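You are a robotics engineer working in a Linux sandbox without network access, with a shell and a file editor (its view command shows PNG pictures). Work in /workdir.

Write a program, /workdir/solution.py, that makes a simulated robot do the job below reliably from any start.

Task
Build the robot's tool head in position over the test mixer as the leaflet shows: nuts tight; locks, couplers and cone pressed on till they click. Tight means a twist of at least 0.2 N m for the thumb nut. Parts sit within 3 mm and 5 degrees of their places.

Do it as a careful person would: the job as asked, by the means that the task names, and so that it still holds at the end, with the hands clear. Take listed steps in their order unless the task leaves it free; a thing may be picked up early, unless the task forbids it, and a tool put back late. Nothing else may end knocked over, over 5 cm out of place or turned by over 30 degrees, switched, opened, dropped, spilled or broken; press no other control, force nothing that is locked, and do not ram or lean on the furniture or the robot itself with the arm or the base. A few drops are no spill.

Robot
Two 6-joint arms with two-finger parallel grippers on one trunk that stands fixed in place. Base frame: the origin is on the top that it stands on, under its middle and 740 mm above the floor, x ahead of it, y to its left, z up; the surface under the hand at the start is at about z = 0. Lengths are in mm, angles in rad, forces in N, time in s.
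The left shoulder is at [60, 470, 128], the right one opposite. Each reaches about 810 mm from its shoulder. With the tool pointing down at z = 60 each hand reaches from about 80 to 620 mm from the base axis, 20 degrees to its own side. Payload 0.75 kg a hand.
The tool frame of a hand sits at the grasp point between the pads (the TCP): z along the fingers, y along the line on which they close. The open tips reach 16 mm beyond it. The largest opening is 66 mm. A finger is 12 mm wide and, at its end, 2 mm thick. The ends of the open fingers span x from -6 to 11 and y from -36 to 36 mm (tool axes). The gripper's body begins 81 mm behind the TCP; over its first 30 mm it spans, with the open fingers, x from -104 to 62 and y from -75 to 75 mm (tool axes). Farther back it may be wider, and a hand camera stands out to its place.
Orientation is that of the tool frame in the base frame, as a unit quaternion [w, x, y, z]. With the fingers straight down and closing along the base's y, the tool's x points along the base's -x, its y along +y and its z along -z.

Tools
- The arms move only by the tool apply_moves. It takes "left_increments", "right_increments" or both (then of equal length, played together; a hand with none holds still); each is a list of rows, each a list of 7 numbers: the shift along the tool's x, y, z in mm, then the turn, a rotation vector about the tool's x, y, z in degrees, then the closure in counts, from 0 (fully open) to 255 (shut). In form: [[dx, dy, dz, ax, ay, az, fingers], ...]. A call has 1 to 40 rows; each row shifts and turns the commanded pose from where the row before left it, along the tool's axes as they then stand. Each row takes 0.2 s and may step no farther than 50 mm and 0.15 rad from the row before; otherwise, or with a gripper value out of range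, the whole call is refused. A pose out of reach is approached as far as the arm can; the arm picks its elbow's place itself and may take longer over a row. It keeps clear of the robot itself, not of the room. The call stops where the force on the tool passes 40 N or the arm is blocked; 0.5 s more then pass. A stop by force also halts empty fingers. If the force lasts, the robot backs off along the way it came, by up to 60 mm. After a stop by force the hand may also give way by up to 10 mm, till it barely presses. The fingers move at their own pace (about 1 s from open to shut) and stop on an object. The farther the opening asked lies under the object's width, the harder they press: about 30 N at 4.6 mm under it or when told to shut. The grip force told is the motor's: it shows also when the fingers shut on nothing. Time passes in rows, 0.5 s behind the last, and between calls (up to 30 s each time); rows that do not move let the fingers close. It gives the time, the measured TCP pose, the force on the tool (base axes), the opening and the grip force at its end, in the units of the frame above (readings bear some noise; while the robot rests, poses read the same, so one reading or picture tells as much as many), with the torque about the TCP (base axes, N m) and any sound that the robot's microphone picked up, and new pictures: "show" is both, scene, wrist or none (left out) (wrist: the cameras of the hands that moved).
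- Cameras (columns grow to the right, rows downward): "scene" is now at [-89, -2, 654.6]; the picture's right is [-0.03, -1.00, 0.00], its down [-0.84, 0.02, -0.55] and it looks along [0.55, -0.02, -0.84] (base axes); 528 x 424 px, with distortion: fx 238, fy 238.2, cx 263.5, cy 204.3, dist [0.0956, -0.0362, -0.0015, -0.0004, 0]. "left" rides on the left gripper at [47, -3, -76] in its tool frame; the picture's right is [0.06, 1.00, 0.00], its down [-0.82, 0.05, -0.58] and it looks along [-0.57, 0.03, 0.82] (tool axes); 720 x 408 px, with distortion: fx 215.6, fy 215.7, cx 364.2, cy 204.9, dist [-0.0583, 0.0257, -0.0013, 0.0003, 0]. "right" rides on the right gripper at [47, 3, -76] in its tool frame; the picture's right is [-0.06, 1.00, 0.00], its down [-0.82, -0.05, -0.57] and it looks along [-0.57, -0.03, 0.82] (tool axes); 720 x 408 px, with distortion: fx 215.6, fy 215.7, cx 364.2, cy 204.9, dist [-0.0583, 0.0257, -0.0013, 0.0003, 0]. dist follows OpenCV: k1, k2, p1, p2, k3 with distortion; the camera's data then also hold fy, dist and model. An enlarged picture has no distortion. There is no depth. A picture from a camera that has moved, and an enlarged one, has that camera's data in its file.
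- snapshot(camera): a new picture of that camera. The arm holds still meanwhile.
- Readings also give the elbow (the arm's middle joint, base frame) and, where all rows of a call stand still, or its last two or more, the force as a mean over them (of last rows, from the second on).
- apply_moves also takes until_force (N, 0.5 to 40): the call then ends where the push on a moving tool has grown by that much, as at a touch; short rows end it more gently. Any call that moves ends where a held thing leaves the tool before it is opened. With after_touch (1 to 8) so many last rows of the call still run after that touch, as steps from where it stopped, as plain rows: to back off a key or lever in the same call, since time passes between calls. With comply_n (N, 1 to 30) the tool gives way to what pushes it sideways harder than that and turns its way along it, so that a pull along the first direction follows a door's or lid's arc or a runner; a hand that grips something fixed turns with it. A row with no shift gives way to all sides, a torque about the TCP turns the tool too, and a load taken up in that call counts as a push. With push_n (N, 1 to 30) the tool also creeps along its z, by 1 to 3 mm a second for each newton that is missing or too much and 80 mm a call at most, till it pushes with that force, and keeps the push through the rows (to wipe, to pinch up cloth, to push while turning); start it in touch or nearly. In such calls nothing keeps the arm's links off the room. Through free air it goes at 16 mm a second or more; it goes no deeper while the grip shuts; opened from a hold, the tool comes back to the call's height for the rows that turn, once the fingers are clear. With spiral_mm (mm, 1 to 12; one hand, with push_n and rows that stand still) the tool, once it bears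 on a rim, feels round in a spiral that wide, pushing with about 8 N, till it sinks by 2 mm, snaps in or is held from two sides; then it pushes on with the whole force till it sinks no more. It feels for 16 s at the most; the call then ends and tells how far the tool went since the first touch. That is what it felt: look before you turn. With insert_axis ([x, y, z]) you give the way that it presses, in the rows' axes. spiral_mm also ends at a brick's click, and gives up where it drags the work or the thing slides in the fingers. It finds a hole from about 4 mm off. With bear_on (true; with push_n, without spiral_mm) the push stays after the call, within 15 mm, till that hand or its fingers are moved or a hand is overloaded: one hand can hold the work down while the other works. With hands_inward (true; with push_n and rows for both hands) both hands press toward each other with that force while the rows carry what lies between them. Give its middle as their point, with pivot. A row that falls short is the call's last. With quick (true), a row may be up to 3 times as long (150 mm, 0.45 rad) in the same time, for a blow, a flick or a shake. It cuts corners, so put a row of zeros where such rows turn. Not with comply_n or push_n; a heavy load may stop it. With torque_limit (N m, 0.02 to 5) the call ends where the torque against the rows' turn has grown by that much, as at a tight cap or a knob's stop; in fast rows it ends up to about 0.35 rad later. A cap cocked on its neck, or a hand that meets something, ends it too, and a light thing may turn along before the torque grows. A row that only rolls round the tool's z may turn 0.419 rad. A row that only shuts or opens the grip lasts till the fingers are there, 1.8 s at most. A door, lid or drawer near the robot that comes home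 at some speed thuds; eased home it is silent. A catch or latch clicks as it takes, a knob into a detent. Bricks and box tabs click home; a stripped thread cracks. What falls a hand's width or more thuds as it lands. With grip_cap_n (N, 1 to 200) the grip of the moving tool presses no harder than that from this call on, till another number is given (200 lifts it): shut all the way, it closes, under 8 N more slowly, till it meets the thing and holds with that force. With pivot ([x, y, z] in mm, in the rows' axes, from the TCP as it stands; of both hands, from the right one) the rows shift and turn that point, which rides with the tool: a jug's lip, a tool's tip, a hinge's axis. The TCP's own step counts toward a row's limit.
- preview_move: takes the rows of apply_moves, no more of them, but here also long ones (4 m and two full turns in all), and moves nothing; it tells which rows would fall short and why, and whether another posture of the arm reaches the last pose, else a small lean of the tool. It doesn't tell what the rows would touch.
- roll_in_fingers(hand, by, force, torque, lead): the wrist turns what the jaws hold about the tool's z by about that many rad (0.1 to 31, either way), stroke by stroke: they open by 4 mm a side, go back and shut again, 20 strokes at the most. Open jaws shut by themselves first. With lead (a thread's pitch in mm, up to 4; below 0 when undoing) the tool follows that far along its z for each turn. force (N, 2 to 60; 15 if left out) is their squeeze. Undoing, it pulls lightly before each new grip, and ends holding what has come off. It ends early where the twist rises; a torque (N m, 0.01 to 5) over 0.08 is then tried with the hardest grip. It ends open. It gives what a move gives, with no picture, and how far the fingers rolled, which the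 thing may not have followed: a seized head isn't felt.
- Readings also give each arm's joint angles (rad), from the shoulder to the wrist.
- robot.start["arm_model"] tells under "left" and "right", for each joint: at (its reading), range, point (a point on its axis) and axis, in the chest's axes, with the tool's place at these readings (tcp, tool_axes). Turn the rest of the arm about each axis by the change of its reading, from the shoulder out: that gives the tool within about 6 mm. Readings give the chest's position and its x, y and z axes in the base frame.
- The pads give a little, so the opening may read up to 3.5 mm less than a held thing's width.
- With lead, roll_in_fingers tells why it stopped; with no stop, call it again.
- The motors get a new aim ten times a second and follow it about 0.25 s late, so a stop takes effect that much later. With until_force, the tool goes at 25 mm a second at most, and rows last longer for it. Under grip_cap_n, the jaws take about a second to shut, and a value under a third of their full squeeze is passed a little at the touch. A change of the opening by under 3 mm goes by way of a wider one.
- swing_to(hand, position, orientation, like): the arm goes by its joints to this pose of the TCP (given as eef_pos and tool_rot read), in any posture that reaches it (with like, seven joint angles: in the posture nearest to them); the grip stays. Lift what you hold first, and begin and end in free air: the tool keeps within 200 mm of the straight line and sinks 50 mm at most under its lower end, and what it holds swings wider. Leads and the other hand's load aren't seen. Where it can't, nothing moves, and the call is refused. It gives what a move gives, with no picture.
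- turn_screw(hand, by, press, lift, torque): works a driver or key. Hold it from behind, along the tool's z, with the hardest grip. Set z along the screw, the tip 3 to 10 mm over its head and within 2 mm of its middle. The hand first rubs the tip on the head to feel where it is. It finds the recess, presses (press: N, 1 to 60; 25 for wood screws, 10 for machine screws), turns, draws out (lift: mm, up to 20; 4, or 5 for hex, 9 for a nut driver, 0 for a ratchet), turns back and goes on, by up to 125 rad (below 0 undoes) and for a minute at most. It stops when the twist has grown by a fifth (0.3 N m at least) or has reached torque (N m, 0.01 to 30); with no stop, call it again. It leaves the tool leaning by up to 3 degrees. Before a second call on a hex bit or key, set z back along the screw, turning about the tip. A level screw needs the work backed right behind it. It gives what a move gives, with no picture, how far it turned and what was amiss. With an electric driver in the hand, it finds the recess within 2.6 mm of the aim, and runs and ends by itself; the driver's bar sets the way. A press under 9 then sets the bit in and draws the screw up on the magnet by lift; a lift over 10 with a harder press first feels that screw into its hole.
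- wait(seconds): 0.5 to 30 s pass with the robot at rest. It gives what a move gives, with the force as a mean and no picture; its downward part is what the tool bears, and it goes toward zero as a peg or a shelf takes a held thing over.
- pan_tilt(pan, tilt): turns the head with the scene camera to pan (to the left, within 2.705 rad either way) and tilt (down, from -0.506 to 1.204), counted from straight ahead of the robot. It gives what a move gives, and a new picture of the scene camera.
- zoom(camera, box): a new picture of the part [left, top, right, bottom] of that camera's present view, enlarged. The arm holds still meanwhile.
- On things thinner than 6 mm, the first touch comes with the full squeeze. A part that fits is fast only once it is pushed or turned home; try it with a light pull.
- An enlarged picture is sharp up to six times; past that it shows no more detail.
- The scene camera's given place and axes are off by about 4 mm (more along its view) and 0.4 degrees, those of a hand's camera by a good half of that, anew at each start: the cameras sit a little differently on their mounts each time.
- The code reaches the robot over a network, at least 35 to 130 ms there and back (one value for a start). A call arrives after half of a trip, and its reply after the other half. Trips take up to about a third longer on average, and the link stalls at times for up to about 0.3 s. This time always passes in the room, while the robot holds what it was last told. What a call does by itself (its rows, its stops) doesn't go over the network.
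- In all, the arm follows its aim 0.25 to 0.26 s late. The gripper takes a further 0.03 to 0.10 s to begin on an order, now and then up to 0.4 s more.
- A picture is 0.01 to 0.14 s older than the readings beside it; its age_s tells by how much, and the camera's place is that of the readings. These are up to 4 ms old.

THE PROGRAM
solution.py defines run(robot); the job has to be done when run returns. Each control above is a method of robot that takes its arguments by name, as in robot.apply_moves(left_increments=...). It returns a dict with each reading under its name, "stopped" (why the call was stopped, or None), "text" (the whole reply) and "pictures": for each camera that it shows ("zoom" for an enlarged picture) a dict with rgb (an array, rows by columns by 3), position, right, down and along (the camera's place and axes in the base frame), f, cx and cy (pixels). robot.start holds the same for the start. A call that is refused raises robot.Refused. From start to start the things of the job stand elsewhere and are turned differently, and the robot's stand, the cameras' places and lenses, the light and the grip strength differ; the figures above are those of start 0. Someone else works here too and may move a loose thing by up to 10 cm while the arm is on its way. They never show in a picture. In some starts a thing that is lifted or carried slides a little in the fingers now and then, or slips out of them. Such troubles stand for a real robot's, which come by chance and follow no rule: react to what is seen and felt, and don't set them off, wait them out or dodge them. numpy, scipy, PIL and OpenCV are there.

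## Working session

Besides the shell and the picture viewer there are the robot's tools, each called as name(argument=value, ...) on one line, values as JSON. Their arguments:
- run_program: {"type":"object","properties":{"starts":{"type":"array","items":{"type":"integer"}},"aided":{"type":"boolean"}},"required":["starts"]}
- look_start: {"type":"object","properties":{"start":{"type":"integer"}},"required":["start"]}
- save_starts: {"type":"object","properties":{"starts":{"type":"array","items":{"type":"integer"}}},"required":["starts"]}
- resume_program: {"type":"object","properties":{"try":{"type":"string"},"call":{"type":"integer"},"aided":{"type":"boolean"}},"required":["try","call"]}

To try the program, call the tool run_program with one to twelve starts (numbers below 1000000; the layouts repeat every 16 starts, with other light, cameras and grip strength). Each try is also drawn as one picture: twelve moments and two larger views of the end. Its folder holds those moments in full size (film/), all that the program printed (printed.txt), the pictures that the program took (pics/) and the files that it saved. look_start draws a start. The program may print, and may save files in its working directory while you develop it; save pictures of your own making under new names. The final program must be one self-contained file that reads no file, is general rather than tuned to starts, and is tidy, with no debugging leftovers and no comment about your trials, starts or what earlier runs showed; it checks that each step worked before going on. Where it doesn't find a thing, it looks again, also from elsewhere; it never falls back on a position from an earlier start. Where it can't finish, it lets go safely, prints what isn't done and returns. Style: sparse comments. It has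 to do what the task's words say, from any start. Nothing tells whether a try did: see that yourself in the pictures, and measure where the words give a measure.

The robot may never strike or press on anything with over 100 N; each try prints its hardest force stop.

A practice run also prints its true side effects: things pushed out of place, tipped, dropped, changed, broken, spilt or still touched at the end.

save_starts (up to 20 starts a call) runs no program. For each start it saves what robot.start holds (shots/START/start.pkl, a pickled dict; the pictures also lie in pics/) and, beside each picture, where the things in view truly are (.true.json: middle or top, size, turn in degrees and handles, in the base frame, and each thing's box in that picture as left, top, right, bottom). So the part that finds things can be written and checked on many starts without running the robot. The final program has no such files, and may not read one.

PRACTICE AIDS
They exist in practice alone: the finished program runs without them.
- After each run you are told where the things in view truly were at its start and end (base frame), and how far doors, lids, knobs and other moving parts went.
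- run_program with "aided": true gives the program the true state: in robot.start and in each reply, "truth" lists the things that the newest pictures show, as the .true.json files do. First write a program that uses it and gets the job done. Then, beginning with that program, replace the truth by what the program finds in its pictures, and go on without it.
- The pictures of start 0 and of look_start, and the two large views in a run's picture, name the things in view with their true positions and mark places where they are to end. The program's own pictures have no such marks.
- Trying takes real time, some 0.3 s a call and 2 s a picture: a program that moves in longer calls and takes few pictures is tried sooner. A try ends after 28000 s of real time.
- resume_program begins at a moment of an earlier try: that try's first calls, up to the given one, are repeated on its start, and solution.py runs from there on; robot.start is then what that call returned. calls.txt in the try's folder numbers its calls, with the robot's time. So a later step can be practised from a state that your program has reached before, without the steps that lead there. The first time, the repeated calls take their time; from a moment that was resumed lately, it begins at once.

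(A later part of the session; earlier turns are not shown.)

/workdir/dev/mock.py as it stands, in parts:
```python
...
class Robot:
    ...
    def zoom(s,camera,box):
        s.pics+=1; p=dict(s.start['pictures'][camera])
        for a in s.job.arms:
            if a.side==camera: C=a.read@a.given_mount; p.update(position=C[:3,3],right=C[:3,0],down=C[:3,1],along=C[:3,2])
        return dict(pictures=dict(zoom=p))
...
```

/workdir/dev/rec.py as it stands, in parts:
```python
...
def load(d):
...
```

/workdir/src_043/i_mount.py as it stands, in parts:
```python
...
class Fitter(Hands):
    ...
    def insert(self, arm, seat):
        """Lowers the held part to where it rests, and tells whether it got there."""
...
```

View /workdir/m.png

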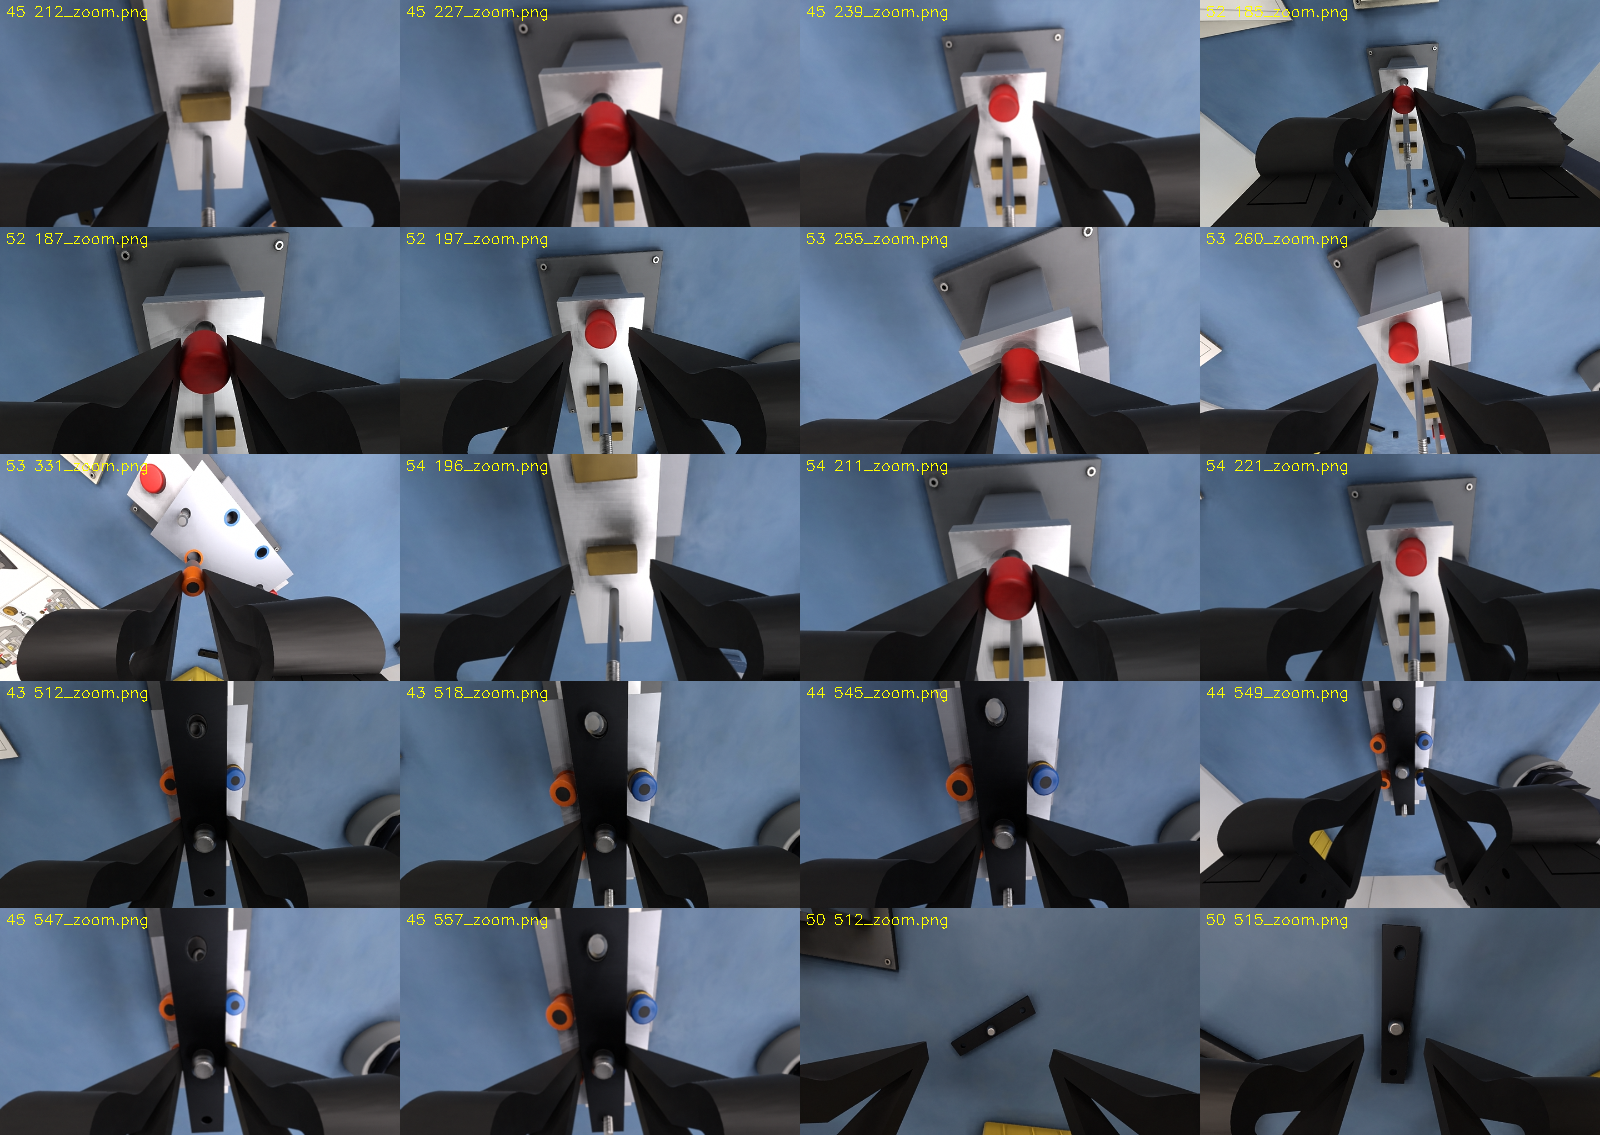

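```bash
cd /workdir && cat > dev/tiles.py <<'E'
import glob,cv2,numpy as np,json
def pics(run,s): return sorted(glob.glob(f'/workdir/runs/{run}_start{s}/pics/*zoom.png'),key=lambda f:int(f.split('/')[-1].split('_')[0]))
def tile(f,s,size=(400,227),gamma=1.0):
    im=cv2.resize(cv2.imread(f),size); im=np.uint8(255*(im/255.)**gamma); cv2.putText(im,f'{s} {f.split("/")[-1]}',(5,16),0,0.5,(0,255,255),1); return im
def sheet(tiles,w=4):
    tiles=tiles+[0*tiles[0]]*(-len(tiles)%w)
    cv2.imwrite('/workdir/m.png',np.vstack([np.hstack(tiles[i:i+w]) for i in range(0,len(tiles),w)]))
E
PYTHONPATH=dev python3 - <<'E'
from tiles import *
t=[]
for s,ref in ((43,'512_'),(44,'545_'),(45,'547_')):
    p=pics('043',s); k=[i for i,f in enumerate(p) if '/'+ref in f][0]-(s==44)
    t+=[tile(p[k-d],s,gamma=0.7) for d in (5,2,1)]
p=pics('043',50); k=[i for i,f in enumerate(p) if '/515_' in f][0]
t+=[tile(p[k+d],50,gamma=0.7) for d in (2,3,4)]
sheet(t,3)
E
```

```text
Traceback (most recent call last):
  File "<stdin>", line 1, in <module>
  File "/workdir/dev/tiles.py", line 1, in <module>
    import glob,cv2,numpy as np,json
ModuleNotFoundError: No module named 'cv2'
```

View /workdir/m.png

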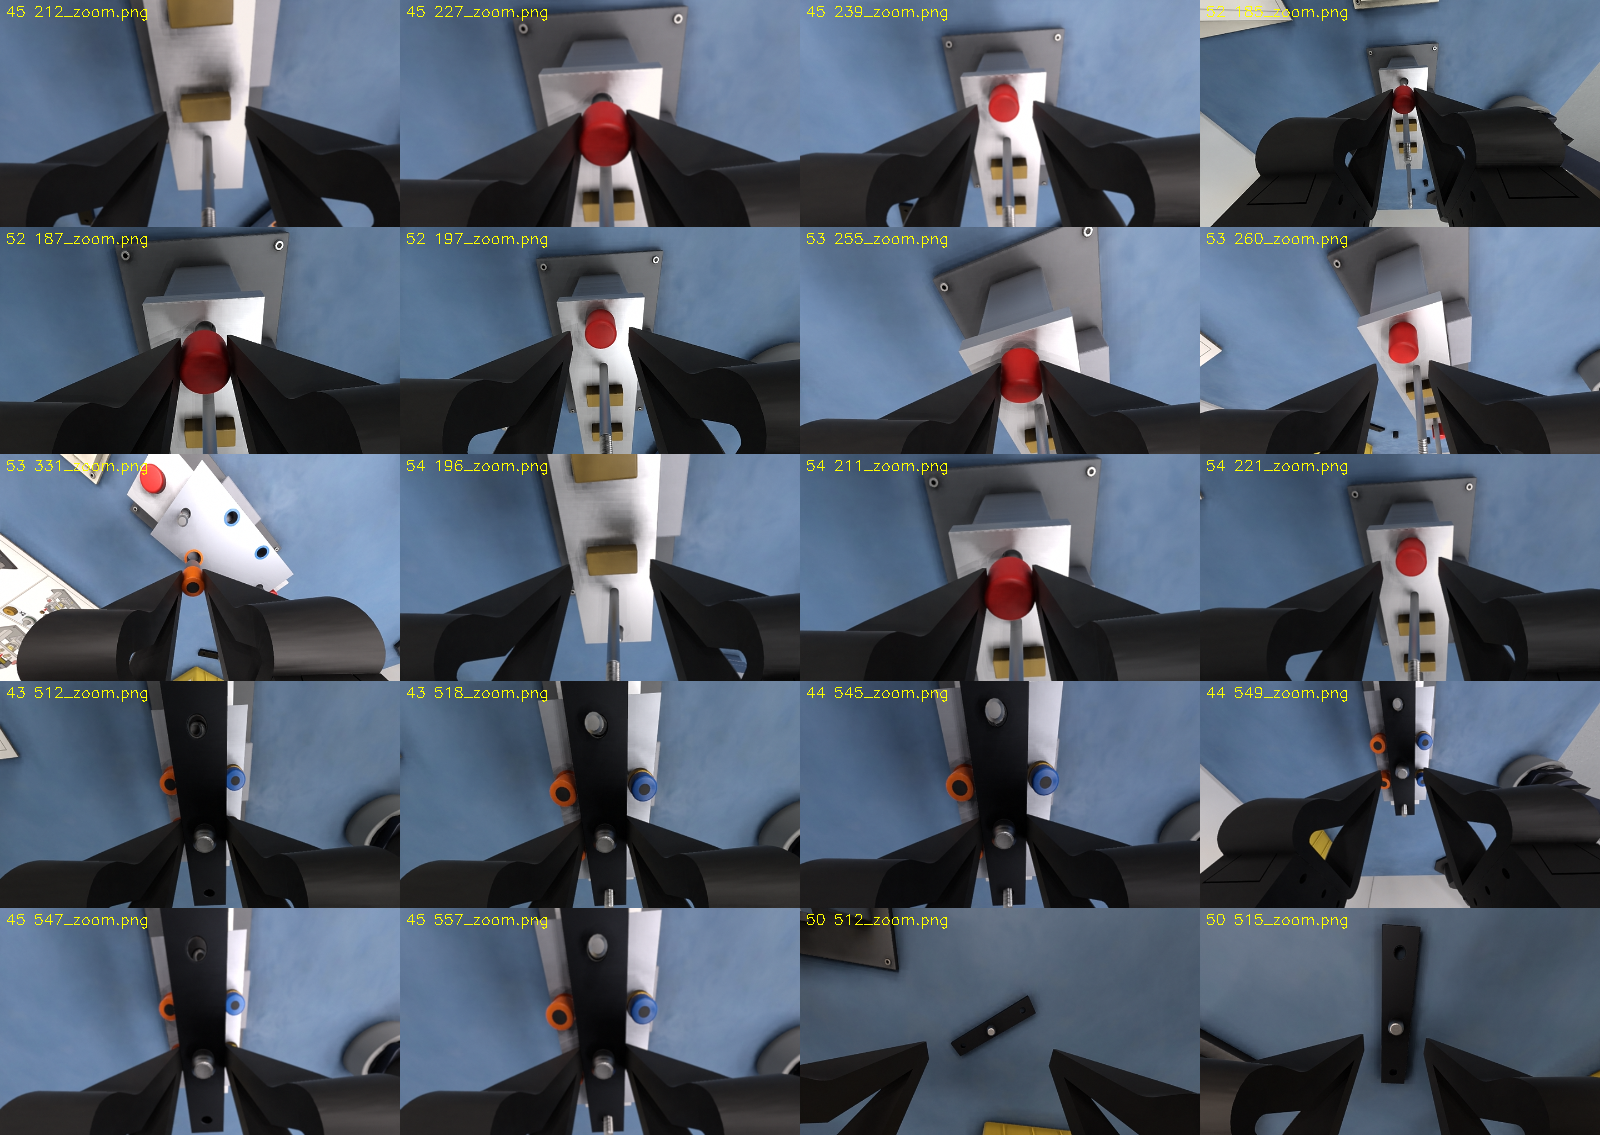

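```bash
cd /workdir && python3 - <<'E'
import sys; sys.path.insert(0,'dev')
from tiles import *
t=[]
for s,ref in ((43,'512_'),(44,'545_'),(45,'547_')):
    p=pics('043',s); k=[i for i,f in enumerate(p) if '/'+ref in f][0]-(s==44)
    t+=[tile(p[k-d],s,gamma=0.7) for d in (5,2,1)]
p=pics('043',50); k=[i for i,f in enumerate(p) if '/515_' in f][0]
t+=[tile(p[k+d],50,gamma=0.7) for d in (2,3,4)]
sheet(t,3)
E
```

```text
(no output)
```

View /workdir/m.png

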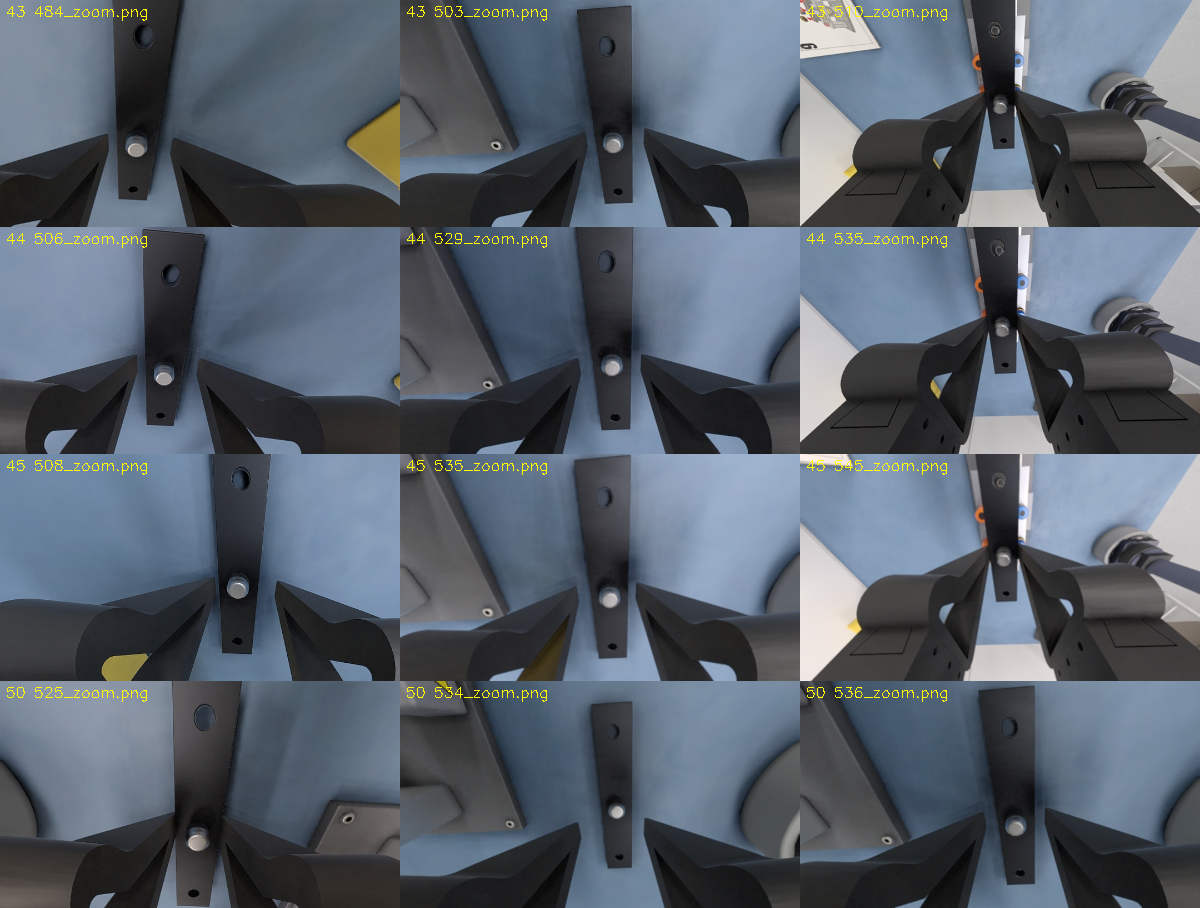

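```bash
cd /workdir && python3 - <<'E'
import sys; sys.path.insert(0,'dev')
from tiles import *
t=[]
def overdock(f,y0=-100):
    d=json.load(open(f[:-3]+'json')); p=np.array(d['position']); return 215<p[2]<330 and np.hypot(p[0]-290,p[1]-y0)<130
for s,ref in ((43,'484_'),(44,'506_'),(45,'508_'),(50,'512_')):
    p=pics('043',s); k=[i for i,f in enumerate(p) if '/'+ref in f][0]
    ends=[i for i in range(k-1) if overdock(p[i]) and overdock(p[i-1]) and not overdock(p[i+1])]
    t+=[tile(p[i],s,gamma=0.7) for i in ends[-2:]]
sheet(t,4)
E
```

```text
(no output)
```

View /workdir/m.png

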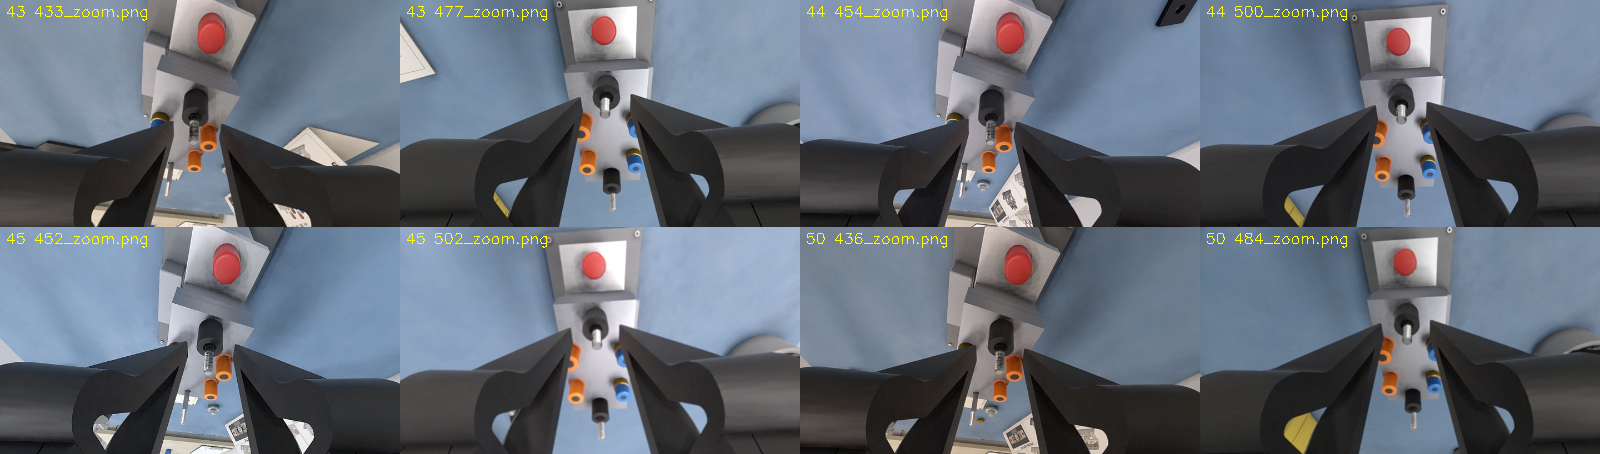

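run_program(starts=[55,56,57,58,59,60,61,62,63,64,65,66])

```text
start 55: the program ran to its end; ended at 3385 s after 1299 calls; force stops 4, the hardest at 40 N; side effects: th body is still touched; picture: runs/044_start55/film.png
truly, at the start (base frame, mm): setting vial middle [291.0, 47.0, 31.0], turned -90.0 degrees; carrier plate middle [327.0, 185.0, 43.0], turned -94.0 degrees; gripper finger middle [265.0, -285.0, 35.0], turned -90.0 degrees; gripper finger middle [265.0, -340.0, 35.0], turned -90.0 degrees; gripper body middle [120.0, 49.0, 17.0], turned -109.0 degrees; finger sensor middle [325.0, -285.0, 23.0], turned -90.0 degrees; spacer sleeve middle [232.0, 251.0, 10.0], turned -112.0 degrees; finger sensor middle [325.0, -340.0, 23.0], turned -90.0 degrees; spacer sleeve middle [418.0, 309.0, 10.0], turned -74.0 degrees; flange bar middle [424.0, 20.0, 10.0], turned -87.0 degrees; air coupler middle [265.0, -405.0, 26.0], turned -90.0 degrees; thumb nut middle [215.0, -441.0, 7.0], turned -128.0 degrees; dock lock middle [402.0, -268.0, 9.0], turned -51.0 degrees; air coupler middle [325.0, -405.0, 26.0], turned -90.0 degrees; thumb nut middle [356.0, -555.0, 7.0], turned -93.0 degrees; dock lock middle [415.0, -343.0, 9.0], turned -62.0 degrees
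truly, at the end (base frame, mm): setting vial middle [291.0, -100.0, 47.0], turned -91.0 degrees; carrier plate middle [290.0, -99.0, 137.0], turned 90.0 degrees; gripper finger middle [295.0, -84.0, 111.0], turned -62.0 degrees; gripper finger middle [289.0, -123.0, 87.0], turned -90.0 degrees; gripper body middle [290.0, -99.0, 133.0], turned -91.0 degrees; finger sensor middle [325.0, -285.0, 23.0], turned -90.0 degrees; spacer sleeve middle [232.0, 251.0, 10.0], turned -112.0 degrees; finger sensor middle [325.0, -340.0, 23.0], turned -90.0 degrees; spacer sleeve middle [418.0, 309.0, 10.0], turned -74.0 degrees; flange bar middle [424.0, 20.0, 10.0], turned -87.0 degrees; air coupler middle [265.0, -405.0, 26.0], turned -90.0 degrees; thumb nut middle [215.0, -441.0, 7.0], turned -128.0 degrees; dock lock middle [290.0, -182.0, 113.0], turned 17.0 degrees; air coupler middle [325.0, -405.0, 26.0], turned -90.0 degrees; dock lock middle [290.0, -18.0, 113.0], turned -20.0 degrees; changer cone middle [384.0, -432.0, 16.0], turned -64.0 degrees
Trying again because the gripper finger has slid too far in the fingers.
Trying again because the gripper finger is not where it was.
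Trying again because the gripper finger is not where it was.
Trying again because the gripper finger is not where it was.
Trying again because the gripper finger is not where it was.
Trying again because the right arm finds no free way.
Trying again because the gripper body slipped from the fingers.
Trying again because the gripper body does not go in.
Trying again because the gripper body does not go in.
Trying again because the right arm finds no free way.
Trying again because the right arm finds no free way.
Stopped because a pose is beyond the right arm. Not mounted or not fast: 1 gripper body, 2 finger sensor, 2 air coupler, 2 spacer sleeve, 1 flange bar, 2 thumb nut, 1 changer cone

start 56: the program ran to its end; ended at 1689 s after 947 calls; force stops 0; side effects: none; picture: runs/044_start56/film.png
truly, at the start (base frame, mm): setting vial middle [255.0, 42.0, 31.0], turned -117.0 degrees; carrier plate middle [349.0, 182.0, 43.0], turned -100.0 degrees; gripper finger middle [265.0, -285.0, 35.0], turned -90.0 degrees; gripper finger middle [265.0, -340.0, 35.0], turned -90.0 degrees; gripper body middle [142.0, 102.0, 17.0], turned -73.0 degrees; finger sensor middle [325.0, -285.0, 23.0], turned -90.0 degrees; spacer sleeve middle [138.0, 229.0, 10.0], turned -62.0 degrees; finger sensor middle [325.0, -340.0, 23.0], turned -90.0 degrees; spacer sleeve middle [232.0, 354.0, 10.0], turned -65.0 degrees; flange bar middle [558.0, 31.0, 10.0], turned -100.0 degrees; air coupler middle [265.0, -405.0, 26.0], turned -90.0 degrees; thumb nut middle [192.0, -496.0, 7.0], turned -97.0 degrees; dock lock middle [343.0, -224.0, 9.0], turned -89.0 degrees; air coupler middle [325.0, -405.0, 26.0], turned -90.0 degrees; thumb nut middle [302.0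, -484.0, 7.0], turned -66.0 degrees; dock lock middle [428.0, -333.0, 9.0], turned -60.0 degrees
truly, at the end (base frame, mm): setting vial middle [289.0, -99.0, 47.0], turned -147.0 degrees; carrier plate middle [290.0, -100.0, 137.0], turned -90.0 degrees; gripper finger middle [289.0, -77.0, 87.0], turned 90.0 degrees; gripper finger middle [289.0, -124.0, 87.0], turned -90.0 degrees; gripper body middle [289.0, -100.0, 121.0], turned -90.0 degrees; finger sensor middle [310.0, -120.0, 140.0], turned -61.0 degrees; spacer sleeve middle [290.0, -53.0, 148.0], turned -99.0 degrees; finger sensor middle [310.0, -80.0, 140.0], turned 0.0 degrees; spacer sleeve middle [290.0, -148.0, 148.0], turned -93.0 degrees; flange bar middle [289.0, -101.0, 168.0], turned 90.0 degrees; air coupler middle [267.0, -120.0, 144.0], turned -15.0 degrees; thumb nut middle [290.0, -148.0, 173.0], turned -42.0 degrees; dock lock middle [290.0, -182.0, 113.0], turned 92.0 degrees; air coupler middle [267.0, -80.0, 144.0], turned -44.0 degrees; thumb nut middle [290.0, -52.0, 173.0], turned -87.0 degrees; dock lock middle [290.0, -18.0, 113.0], turned 0.0 degrees
Trying again because the flange bar is not where it was.

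start 57: the program ran to its end; ended at 1589 s after 932 calls; force stops 0; side effects: none; picture: runs/044_start57/film.png
truly, at the start (base frame, mm): setting vial middle [178.0, 65.0, 31.0], turned -65.0 degrees; carrier plate middle [350.0, 220.0, 43.0], turned -75.0 degrees; gripper finger middle [265.0, -235.0, 35.0], turned -90.0 degrees; gripper finger middle [265.0, -290.0, 35.0], turned -90.0 degrees; gripper body middle [160.0, 241.0, 17.0], turned -61.0 degrees; finger sensor middle [325.0, -235.0, 23.0], turned -90.0 degrees; spacer sleeve middle [182.0, 334.0, 10.0], turned -92.0 degrees; finger sensor middle [325.0, -290.0, 23.0], turned -90.0 degrees; spacer sleeve middle [284.0, 366.0, 10.0], turned -116.0 degrees; flange bar middle [487.0, 228.0, 10.0], turned -106.0 degrees; air coupler middle [265.0, -355.0, 26.0], turned -90.0 degrees; thumb nut middle [241.0, -440.0, 7.0], turned -101.0 degrees; dock lock middle [364.0, -247.0, 9.0], turned -78.0 degrees; air coupler middle [325.0, -355.0, 26.0], turned -90.0 degrees; thumb nut middle [372.0, -476.0, 7.0], turned -102.0 degrees; dock lock middle [445.0, -284.0, 9.0], turned -114.0 degrees
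truly, at the end (base frame, mm): setting vial middle [291.0, -50.0, 47.0], turned -80.0 degrees; carrier plate middle [290.0, -49.0, 137.0], turned -90.0 degrees; gripper finger middle [291.0, -25.0, 87.0], turned -90.0 degrees; gripper finger middle [289.0, -73.0, 87.0], turned -91.0 degrees; gripper body middle [290.0, -49.0, 121.0], turned -90.0 degrees; finger sensor middle [312.0, -29.0, 140.0], turned -45.0 degrees; spacer sleeve middle [290.0, -97.0, 148.0], turned -109.0 degrees; finger sensor middle [311.0, -69.0, 140.0], turned -61.0 degrees; spacer sleeve middle [290.0, -1.0, 148.0], turned -161.0 degrees; flange bar middle [290.0, -49.0, 168.0], turned 90.0 degrees; air coupler middle [268.0, -29.0, 144.0], turned -76.0 degrees; thumb nut middle [290.0, -97.0, 173.0], turned -94.0 degrees; dock lock middle [290.0, -132.0, 113.0], turned 11.0 degrees; air coupler middle [268.0, -69.0, 144.0], turned -31.0 degrees; thumb nut middle [290.0, -1.0, 173.0], turned 3.0 degrees; dock lock middle [290.0, 32.0, 113.0], turned -56.0 degrees
Trying again because the thumb nut is not fast.
Trying again because the thumb nut is not fast.
Trying again because the thumb nut is not fast.
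Trying again because the thumb nut is not fast.

start 58: the program ran to its end; ended at 1494 s after 871 calls; force stops 0; side effects: none; picture: runs/044_start58/film.png
truly, at the start (base frame, mm): setting vial middle [198.0, 48.0, 31.0], turned -77.0 degrees; carrier plate middle [348.0, 183.0, 43.0], turned -89.0 degrees; gripper finger middle [265.0, -285.0, 35.0], turned -90.0 degrees; gripper finger middle [265.0, -340.0, 35.0], turned -90.0 degrees; gripper body middle [258.0, 195.0, 17.0], turned -73.0 degrees; finger sensor middle [325.0, -285.0, 23.0], turned -90.0 degrees; spacer sleeve middle [192.0, 339.0, 10.0], turned -116.0 degrees; finger sensor middle [325.0, -340.0, 23.0], turned -90.0 degrees; spacer sleeve middle [442.0, 232.0, 10.0], turned -79.0 degrees; flange bar middle [465.0, 129.0, 10.0], turned -104.0 degrees; air coupler middle [265.0, -405.0, 26.0], turned -90.0 degrees; thumb nut middle [194.0, -490.0, 7.0], turned -54.0 degrees; dock lock middle [336.0, -219.0, 9.0], turned -64.0 degrees; air coupler middle [325.0, -405.0, 26.0], turned -90.0 degrees; thumb nut middle [353.0, -486.0, 7.0], turned -109.0 degrees; dock lock middle [457.0, -257.0, 9.0], turned -70.0 degrees
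truly, at the end (base frame, mm): setting vial middle [290.0, -100.0, 47.0], turned -59.0 degrees; carrier plate middle [289.0, -101.0, 137.0], turned -90.0 degrees; gripper body middle [289.0, -100.0, 121.0], turned -90.0 degrees; finger sensor middle [310.0, -120.0, 140.0], turned -60.0 degrees; spacer sleeve middle [289.0, -148.0, 148.0], turned -146.0 degrees; finger sensor middle [310.0, -80.0, 140.0], turned 0.0 degrees; spacer sleeve middle [289.0, -53.0, 148.0], turned -97.0 degrees; flange bar middle [289.0, -101.0, 168.0], turned -90.0 degrees; air coupler middle [267.0, -120.0, 144.0], turned -15.0 degrees; thumb nut middle [289.0, -149.0, 173.0], turned -3.0 degrees; dock lock middle [290.0, -18.0, 113.0], turned -64.0 degrees; air coupler middle [267.0, -80.0, 144.0], turned -45.0 degrees; thumb nut middle [289.0, -53.0, 173.0], turned -158.0 degrees; dock lock middle [290.0, -182.0, 113.0], turned -115.0 degrees; changer cone middle [289.0, -101.0, 182.0], turned -76.0 degrees; tool head leaflet middle [596.0, -432.0, 133.0], turned -90.0 degrees
Trying again because the setting vial is not where it was.

start 59: the program ran to its end; ended at 1556 s after 894 calls; force stops 0; side effects: none; picture: runs/044_start59/film.png
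truly, at the start (base frame, mm): setting vial middle [118.0, -67.0, 31.0], turned -128.0 degrees; carrier plate middle [344.0, 115.0, 43.0], turned -91.0 degrees; gripper finger middle [265.0, -285.0, 35.0], turned -90.0 degrees; gripper finger middle [265.0, -340.0, 35.0], turned -90.0 degrees; gripper body middle [164.0, 194.0, 17.0], turned -117.0 degrees; finger sensor middle [325.0, -285.0, 23.0], turned -90.0 degrees; spacer sleeve middle [282.0, 351.0, 10.0], turned -103.0 degrees; finger sensor middle [325.0, -340.0, 23.0], turned -90.0 degrees; spacer sleeve middle [447.0, 213.0, 10.0], turned -107.0 degrees; flange bar middle [464.0, 111.0, 10.0], turned -75.0 degrees; air coupler middle [265.0, -405.0, 26.0], turned -90.0 degrees; thumb nut middle [192.0, -425.0, 7.0], turned -79.0 degrees; dock lock middle [405.0, -276.0, 9.0], turned -60.0 degrees; air coupler middle [325.0, -405.0, 26.0], turned -90.0 degrees; thumb nut middle [284.0, -483.0, 7.0], turned -55.0 degrees; dock lock middle [364.0, -356.0, 9.0], turned -62.0 degrees
truly, at the end (base frame, mm): setting vial middle [290.0, -99.0, 47.0], turned -144.0 degrees; carrier plate middle [290.0, -100.0, 137.0], turned 90.0 degrees; gripper finger middle [290.0, -124.0, 87.0], turned 89.0 degrees; gripper finger middle [290.0, -77.0, 87.0], turned -91.0 degrees; gripper body middle [290.0, -99.0, 121.0], turned -91.0 degrees; finger sensor middle [311.0, -80.0, 140.0], turned 0.0 degrees; spacer sleeve middle [290.0, -148.0, 148.0], turned -113.0 degrees; finger sensor middle [312.0, -119.0, 140.0], turned -60.0 degrees; spacer sleeve middle [290.0, -53.0, 148.0], turned -123.0 degrees; flange bar middle [289.0, -100.0, 168.0], turned -90.0 degrees; air coupler middle [268.0, -119.0, 144.0],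 turned -13.0 degrees; thumb nut middle [290.0, -148.0, 173.0], turned -62.0 degrees; dock lock middle [290.0, -182.0, 113.0], turned -20.0 degrees; air coupler middle [269.0, -79.0, 144.0], turned -45.0 degrees; thumb nut middle [290.0, -52.0, 173.0], turned -76.0 degrees; dock lock middle [290.0, -18.0, 113.0], turned 13.0 degrees

start 60: the program ran to its end; ended at 1629 s after 925 calls; force stops 0; side effects: none; picture: runs/044_start60/film.png
truly, at the start (base frame, mm): setting vial middle [365.0, -41.0, 31.0], turned -110.0 degrees; carrier plate middle [333.0, 120.0, 43.0], turned -97.0 degrees; gripper finger middle [265.0, -285.0, 35.0], turned -90.0 degrees; gripper finger middle [265.0, -340.0, 35.0], turned -90.0 degrees; gripper body middle [187.0, 177.0, 17.0], turned -52.0 degrees; finger sensor middle [325.0, -285.0, 23.0], turned -90.0 degrees; spacer sleeve middle [139.0, 284.0, 10.0], turned -74.0 degrees; finger sensor middle [325.0, -340.0, 23.0], turned -90.0 degrees; spacer sleeve middle [382.0, 251.0, 10.0], turned -125.0 degrees; flange bar middle [448.0, 74.0, 10.0], turned -62.0 degrees; air coupler middle [265.0, -405.0, 26.0], turned -90.0 degrees; thumb nut middle [195.0, -456.0, 7.0], turned -73.0 degrees; dock lock middle [482.0, -184.0, 9.0], turned -96.0 degrees; air coupler middle [325.0, -405.0, 26.0], turned -90.0 degrees; thumb nut middle [345.0, -530.0, 7.0], turned -57.0 degrees; dock lock middle [410.0, -275.0, 9.0], turned -68.0 degrees
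truly, at the end (base frame, mm): setting vial middle [291.0, -100.0, 47.0], turned -65.0 degrees; carrier plate middle [289.0, -100.0, 137.0], turned 90.0 degrees; gripper body middle [290.0, -100.0, 121.0], turned -90.0 degrees; finger sensor middle [312.0, -119.0, 140.0], turned -60.0 degrees; spacer sleeve middle [289.0, -148.0, 148.0], turned -69.0 degrees; finger sensor middle [311.0, -79.0, 140.0], turned 0.0 degrees; spacer sleeve middle [290.0, -53.0, 148.0], turned -126.0 degrees; flange bar middle [290.0, -100.0, 168.0], turned -90.0 degrees; air coupler middle [269.0, -120.0, 144.0], turned -15.0 degrees; thumb nut middle [289.0, -52.0, 173.0], turned -37.0 degrees; dock lock middle [290.0, -18.0, 113.0], turned -66.0 degrees; air coupler middle [269.0, -80.0, 144.0], turned -45.0 degrees; thumb nut middle [289.0, -148.0, 173.0], turned -44.0 degrees; dock lock middle [290.0, -182.0, 113.0], turned -23.0 degrees; changer cone middle [290.0, -100.0, 182.0], turned 96.0 degrees; tool head leaflet middle [568.0, -477.0, 133.0], turned -84.0 degrees
Trying again because the thumb nut slipped from the fingers.

start 61: the program ran to its end; ended at 1574 s after 881 calls; force stops 0; side effects: none; picture: runs/044_start61/film.png
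truly, at the start (base frame, mm): setting vial middle [198.0, -12.0, 31.0], turned -87.0 degrees; carrier plate middle [331.0, 116.0, 43.0], turned -90.0 degrees; gripper finger middle [265.0, -285.0, 35.0], turned -90.0 degrees; gripper finger middle [265.0, -340.0, 35.0], turned -90.0 degrees; gripper body middle [185.0, 176.0, 17.0], turned -122.0 degrees; finger sensor middle [325.0, -285.0, 23.0], turned -90.0 degrees; spacer sleeve middle [366.0, 255.0, 10.0], turned -72.0 degrees; finger sensor middle [325.0, -340.0, 23.0], turned -90.0 degrees; spacer sleeve middle [437.0, 226.0, 10.0], turned -59.0 degrees; flange bar middle [496.0, 114.0, 10.0], turned -103.0 degrees; air coupler middle [265.0, -405.0, 26.0], turned -90.0 degrees; thumb nut middle [179.0, -478.0, 7.0], turned -84.0 degrees; dock lock middle [484.0, -274.0, 9.0], turned -94.0 degrees; air coupler middle [325.0, -405.0, 26.0], turned -90.0 degrees; thumb nut middle [202.0, -383.0, 7.0], turned -65.0 degrees; dock lock middle [393.0, -369.0, 9.0], turned -63.0 degrees
truly, at the end (base frame, mm): setting vial middle [290.0, -100.0, 47.0], turned -102.0 degrees; carrier plate middle [289.0, -100.0, 137.0], turned 90.0 degrees; gripper finger middle [289.0, -76.0, 87.0], turned 90.0 degrees; gripper finger middle [289.0, -123.0, 87.0], turned -92.0 degrees; gripper body middle [289.0, -99.0, 121.0], turned -90.0 degrees; finger sensor middle [311.0, -119.0, 140.0], turned -60.0 degrees; spacer sleeve middle [290.0, -147.0, 148.0], turned -105.0 degrees; finger sensor middle [310.0, -79.0, 140.0], turned 0.0 degrees; spacer sleeve middle [290.0, -51.0, 148.0], turned -120.0 degrees; flange bar middle [290.0, -99.0, 168.0], turned 90.0 degrees; air coupler middle [268.0, -119.0, 144.0], turned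 -15.0 degrees; thumb nut middle [289.0, -52.0, 173.0], turned -47.0 degrees; dock lock middle [290.0, -18.0, 113.0], turned -34.0 degrees; air coupler middle [267.0, -79.0, 144.0], turned -45.0 degrees; thumb nut middle [289.0, -148.0, 173.0], turned -56.0 degrees; dock lock middle [290.0, -182.0, 113.0], turned 12.0 degrees

start 62: the program ran to its end; ended at 1520 s after 860 calls; force stops 0; side effects: none; picture: runs/044_start62/film.png
truly, at the start (base frame, mm): setting vial middle [189.0, 118.0, 31.0], turned -88.0 degrees; carrier plate middle [371.0, 266.0, 43.0], turned -89.0 degrees; gripper finger middle [265.0, -185.0, 35.0], turned -90.0 degrees; gripper finger middle [265.0, -240.0, 35.0], turned -90.0 degrees; gripper body middle [117.0, 153.0, 17.0], turned -95.0 degrees; finger sensor middle [325.0, -185.0, 23.0], turned -90.0 degrees; spacer sleeve middle [212.0, 348.0, 10.0], turned -100.0 degrees; finger sensor middle [325.0, -240.0, 23.0], turned -90.0 degrees; spacer sleeve middle [375.0, 406.0, 10.0], turned -75.0 degrees; flange bar middle [450.0, 173.0, 10.0], turned -114.0 degrees; air coupler middle [265.0, -305.0, 26.0], turned -90.0 degrees; thumb nut middle [219.0, -284.0, 7.0], turned -106.0 degrees; dock lock middle [458.0, -79.0, 9.0], turned -122.0 degrees; air coupler middle [325.0, -305.0, 26.0], turned -90.0 degrees; thumb nut middle [337.0, -375.0, 7.0], turned -94.0 degrees; dock lock middle [467.0, -225.0, 9.0], turned -65.0 degrees
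truly, at the end (base frame, mm): setting vial middle [289.0, 0.0, 47.0], turned -73.0 degrees; carrier plate middle [290.0, 0.0, 137.0], turned -90.0 degrees; gripper finger middle [289.0, -24.0, 87.0], turned -90.0 degrees; gripper finger middle [290.0, 24.0, 87.0], turned 90.0 degrees; gripper body middle [289.0, 0.0, 121.0], turned -90.0 degrees; finger sensor middle [310.0, -21.0, 140.0], turned -75.0 degrees; spacer sleeve middle [290.0, 48.0, 148.0], turned -158.0 degrees; finger sensor middle [311.0, 19.0, 140.0], turned -74.0 degrees; spacer sleeve middle [290.0, -48.0, 148.0], turned -152.0 degrees; flange bar middle [290.0, 1.0, 168.0], turned -90.0 degrees; air coupler middle [268.0, -20.0, 144.0], turned -45.0 degrees; thumb nut middle [289.0, -48.0, 173.0], turned -67.0 degrees; dock lock middle [290.0, 82.0, 113.0], turned -147.0 degrees; air coupler middle [268.0, 20.0, 144.0], turned -74.0 degrees; thumb nut middle [290.0, 48.0, 173.0], turned -124.0 degrees; dock lock middle [290.0, -82.0, 113.0], turned -124.0 degrees
Trying again because the dock lock is not where it was.

start 63: the program ran to its end; ended at 1703 s after 955 calls; force stops 0; side effects: none; picture: runs/044_start63/film.png
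truly, at the start (base frame, mm): setting vial middle [222.0, 164.0, 31.0], turned -60.0 degrees; carrier plate middle [346.0, 209.0, 43.0], turned -92.0 degrees; gripper finger middle [265.0, -185.0, 35.0], turned -90.0 degrees; gripper finger middle [265.0, -240.0, 35.0], turned -90.0 degrees; gripper body middle [132.0, 187.0, 17.0], turned -84.0 degrees; finger sensor middle [325.0, -185.0, 23.0], turned -90.0 degrees; spacer sleeve middle [253.0, 450.0, 10.0], turned -93.0 degrees; finger sensor middle [325.0, -240.0, 23.0], turned -90.0 degrees; spacer sleeve middle [189.0, 431.0, 10.0], turned -61.0 degrees; flange bar middle [502.0, 151.0, 10.0], turned -105.0 degrees; air coupler middle [265.0, -305.0, 26.0], turned -90.0 degrees; thumb nut middle [132.0, -341.0, 7.0], turned -56.0 degrees; dock lock middle [491.0, -128.0, 9.0], turned -85.0 degrees; air coupler middle [325.0, -305.0, 26.0], turned -90.0 degrees; thumb nut middle [371.0, -365.0, 7.0], turned -79.0 degrees; dock lock middle [359.0, -128.0, 9.0], turned -58.0 degrees
truly, at the end (base frame, mm): setting vial middle [289.0, 0.0, 47.0], turned -60.0 degrees; carrier plate middle [290.0, 0.0, 137.0], turned 90.0 degrees; gripper finger middle [290.0, -23.0, 87.0], turned 89.0 degrees; gripper finger middle [290.0, 25.0, 87.0], turned 90.0 degrees; gripper body middle [289.0, 0.0, 121.0], turned -90.0 degrees; finger sensor middle [311.0, 20.0, 140.0], turned -45.0 degrees; spacer sleeve middle [290.0, 48.0, 148.0], turned 175.0 degrees; finger sensor middle [311.0, -20.0, 140.0], turned -75.0 degrees; spacer sleeve middle [290.0, -48.0, 148.0], turned -110.0 degrees; flange bar middle [290.0, 0.0, 168.0], turned -90.0 degrees; air coupler middle [268.0, -20.0, 144.0], turned -45.0 degrees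; thumb nut middle [290.0, 48.0, 173.0], turned 0.0 degrees; dock lock middle [290.0, 82.0, 113.0], turned -14.0 degrees; air coupler middle [268.0, 20.0, 144.0], turned -75.0 degrees; thumb nut middle [290.0, -48.0, 173.0], turned -27.0 degrees; dock lock middle [290.0, -82.0, 113.0], turned 107.0 degrees
Trying again because the gripper finger has slid too far in the fingers.
Trying again because the spacer sleeve is not where it was.
Trying again because the thumb nut is not fast.

start 64: the program ran to its end; ended at 1478 s after 848 calls; force stops 0; side effects: none; picture: runs/044_start64/film.png
truly, at the start (base frame, mm): setting vial middle [157.0, 101.0, 31.0], turned -98.0 degrees; carrier plate middle [370.0, 206.0, 43.0], turned -95.0 degrees; gripper finger middle [265.0, -235.0, 35.0], turned -90.0 degrees; gripper finger middle [265.0, -290.0, 35.0], turned -90.0 degrees; gripper body middle [264.0, 251.0, 17.0], turned -95.0 degrees; finger sensor middle [325.0, -235.0, 23.0], turned -90.0 degrees; spacer sleeve middle [162.0, 383.0, 10.0], turned -127.0 degrees; finger sensor middle [325.0, -290.0, 23.0], turned -90.0 degrees; spacer sleeve middle [387.0, 334.0, 10.0], turned -66.0 degrees; flange bar middle [459.0, 194.0, 10.0], turned -88.0 degrees; air coupler middle [265.0, -355.0, 26.0], turned -90.0 degrees; thumb nut middle [231.0, -458.0, 7.0], turned -99.0 degrees; dock lock middle [417.0, -146.0, 9.0], turned -73.0 degrees; air coupler middle [325.0, -355.0, 26.0], turned -90.0 degrees; thumb nut middle [323.0, -507.0, 7.0], turned -100.0 degrees; dock lock middle [415.0, -317.0, 9.0], turned -114.0 degrees
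truly, at the end (base frame, mm): setting vial middle [290.0, -49.0, 47.0], turned -83.0 degrees; carrier plate middle [290.0, -50.0, 137.0], turned -90.0 degrees; gripper finger middle [290.0, -26.0, 87.0], turned -90.0 degrees; gripper finger middle [289.0, -75.0, 87.0], turned -90.0 degrees; gripper body middle [290.0, -50.0, 121.0], turned -90.0 degrees; finger sensor middle [311.0, -31.0, 140.0], turned -45.0 degrees; finger sensor middle [312.0, -71.0, 140.0], turned -60.0 degrees; spacer sleeve middle [290.0, -3.0, 148.0], turned -142.0 degrees; flange bar middle [289.0, -50.0, 168.0], turned -91.0 degrees; air coupler middle [268.0, -30.0, 144.0], turned -76.0 degrees; thumb nut middle [290.0, -98.0, 173.0], turned -120.0 degrees; dock lock middle [290.0, -132.0, 113.0], turned -28.0 degrees; air coupler middle [268.0, -70.0, 144.0], turned -31.0 degrees; thumb nut middle [290.0, -2.0, 173.0], turned -68.0 degrees; dock lock middle [290.0, 32.0, 113.0], turned -83.0 degrees; changer cone middle [289.0, -50.0, 182.0], turned -57.0 degrees

start 65: the program ran to its end; ended at 1518 s after 895 calls; force stops 0; side effects: none; picture: runs/044_start65/film.png
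truly, at the start (base frame, mm): setting vial middle [181.0, 67.0, 31.0], turned -97.0 degrees; carrier plate middle [355.0, 135.0, 43.0], turned -92.0 degrees; gripper finger middle [265.0, -285.0, 35.0], turned -90.0 degrees; gripper finger middle [265.0, -340.0, 35.0], turned -90.0 degrees; gripper body middle [159.0, 186.0, 17.0], turned -82.0 degrees; finger sensor middle [325.0, -285.0, 23.0], turned -90.0 degrees; spacer sleeve middle [243.0, 325.0, 10.0], turned -66.0 degrees; finger sensor middle [325.0, -340.0, 23.0], turned -90.0 degrees; spacer sleeve middle [428.0, 238.0, 10.0], turned -54.0 degrees; flange bar middle [455.0, 41.0, 10.0], turned -92.0 degrees; air coupler middle [265.0, -405.0, 26.0], turned -90.0 degrees; thumb nut middle [177.0, -397.0, 7.0], turned -119.0 degrees; dock lock middle [410.0, -296.0, 9.0], turned -89.0 degrees; air coupler middle [325.0, -405.0, 26.0], turned -90.0 degrees; thumb nut middle [218.0, -533.0, 7.0], turned -87.0 degrees; dock lock middle [425.0, -217.0, 9.0], turned -100.0 degrees
truly, at the end (base frame, mm): setting vial middle [291.0, -99.0, 47.0], turned -111.0 degrees; carrier plate middle [290.0, -99.0, 137.0], turned -90.0 degrees; gripper finger middle [289.0, -76.0, 87.0], turned 90.0 degrees; gripper finger middle [289.0, -124.0, 87.0], turned -90.0 degrees; gripper body middle [289.0, -99.0, 121.0], turned -90.0 degrees; finger sensor middle [311.0, -119.0, 140.0], turned -60.0 degrees; spacer sleeve middle [290.0, -147.0, 148.0], turned -82.0 degrees; finger sensor middle [310.0, -79.0, 140.0], turned 0.0 degrees; spacer sleeve middle [290.0, -52.0, 148.0], turned -95.0 degrees; flange bar middle [290.0, -99.0, 168.0], turned -90.0 degrees; air coupler middle [268.0, -119.0, 144.0], turned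 -14.0 degrees; thumb nut middle [290.0, -51.0, 173.0], turned -111.0 degrees; dock lock middle [290.0, -18.0, 113.0], turned -28.0 degrees; air coupler middle [268.0, -79.0, 144.0], turned -45.0 degrees; thumb nut middle [290.0, -147.0, 173.0], turned -35.0 degrees; dock lock middle [290.0, -182.0, 113.0], turned -37.0 degrees

start 66: the program ran to its end; ended at 1660 s after 958 calls; force stops 0; side effects: none; picture: runs/044_start66/film.png
truly, at the start (base frame, mm): setting vial middle [237.0, 107.0, 31.0], turned -95.0 degrees; carrier plate middle [348.0, 143.0, 43.0], turned -79.0 degrees; gripper finger middle [265.0, -285.0, 35.0], turned -90.0 degrees; gripper finger middle [265.0, -340.0, 35.0], turned -90.0 degrees; gripper body middle [147.0, 141.0, 17.0], turned -78.0 degrees; finger sensor middle [325.0, -285.0, 23.0], turned -90.0 degrees; spacer sleeve middle [385.0, 292.0, 10.0], turned -79.0 degrees; finger sensor middle [325.0, -340.0, 23.0], turned -90.0 degrees; spacer sleeve middle [202.0, 302.0, 10.0], turned -60.0 degrees; flange bar middle [491.0, 106.0, 10.0], turned -53.0 degrees; air coupler middle [265.0, -405.0, 26.0], turned -90.0 degrees; thumb nut middle [272.0, -529.0, 7.0], turned -113.0 degrees; dock lock middle [453.0, -266.0, 9.0], turned -98.0 degrees; air coupler middle [325.0, -405.0, 26.0], turned -90.0 degrees; thumb nut middle [370.0, -549.0, 7.0], turned -57.0 degrees; dock lock middle [377.0, -384.0, 9.0], turned -115.0 degrees
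truly, at the end (base frame, mm): setting vial middle [290.0, -99.0, 47.0], turned -95.0 degrees; carrier plate middle [289.0, -100.0, 137.0], turned -90.0 degrees; gripper finger middle [290.0, -76.0, 87.0], turned -90.0 degrees; gripper finger middle [289.0, -123.0, 87.0], turned -90.0 degrees; gripper body middle [290.0, -100.0, 121.0], turned -91.0 degrees; finger sensor middle [311.0, -120.0, 140.0], turned -61.0 degrees; spacer sleeve middle [290.0, -52.0, 148.0], turned -169.0 degrees; finger sensor middle [311.0, -80.0, 140.0], turned -1.0 degrees; spacer sleeve middle [289.0, -147.0, 148.0], turned -67.0 degrees; flange bar middle [290.0, -100.0, 168.0], turned -90.0 degrees; air coupler middle [268.0, -119.0, 144.0], turned -16.0 degrees; thumb nut middle [289.0, -148.0, 173.0], turned -62.0 degrees; dock lock middle [290.0, -18.0, 113.0], turned -53.0 degrees; air coupler middle [268.0, -79.0, 144.0], turned -45.0 degrees; thumb nut middle [289.0, -52.0, 173.0], turned -8.0 degrees; dock lock middle [290.0, -182.0, 113.0], turned -40.0 degrees
Trying again because the gripper finger has slid too far in the fingers.
```

```bash
cd /workdir && python3 - <<'E'
import sys; sys.path.insert(0,'dev')
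from tiles import *
p=pics('044',55); print(len(p))
L=[l.split() for l in open('runs/044_start55/calls.txt')]
print([(l[0],l[1]) for l in L if l[3]=='pan_tilt'])
t=[tile(f,i,(266,151),0.8) for i,f in list(enumerate(p))[34:82]]
sheet(t,6)
E
```

```text
326
[('3', '5.5'), ('184', '374.9'), ('193', '394.9'), ('202', '416.7'), ('243', '524.8'), ('325', '727.6'), ('346', '791.4'), ('630', '1500.1'), ('665', '1574.7'), ('833', '2078.8'), ('997', '2542.6'), ('1150', '2982.7'), ('1201', '3118.3')]
```

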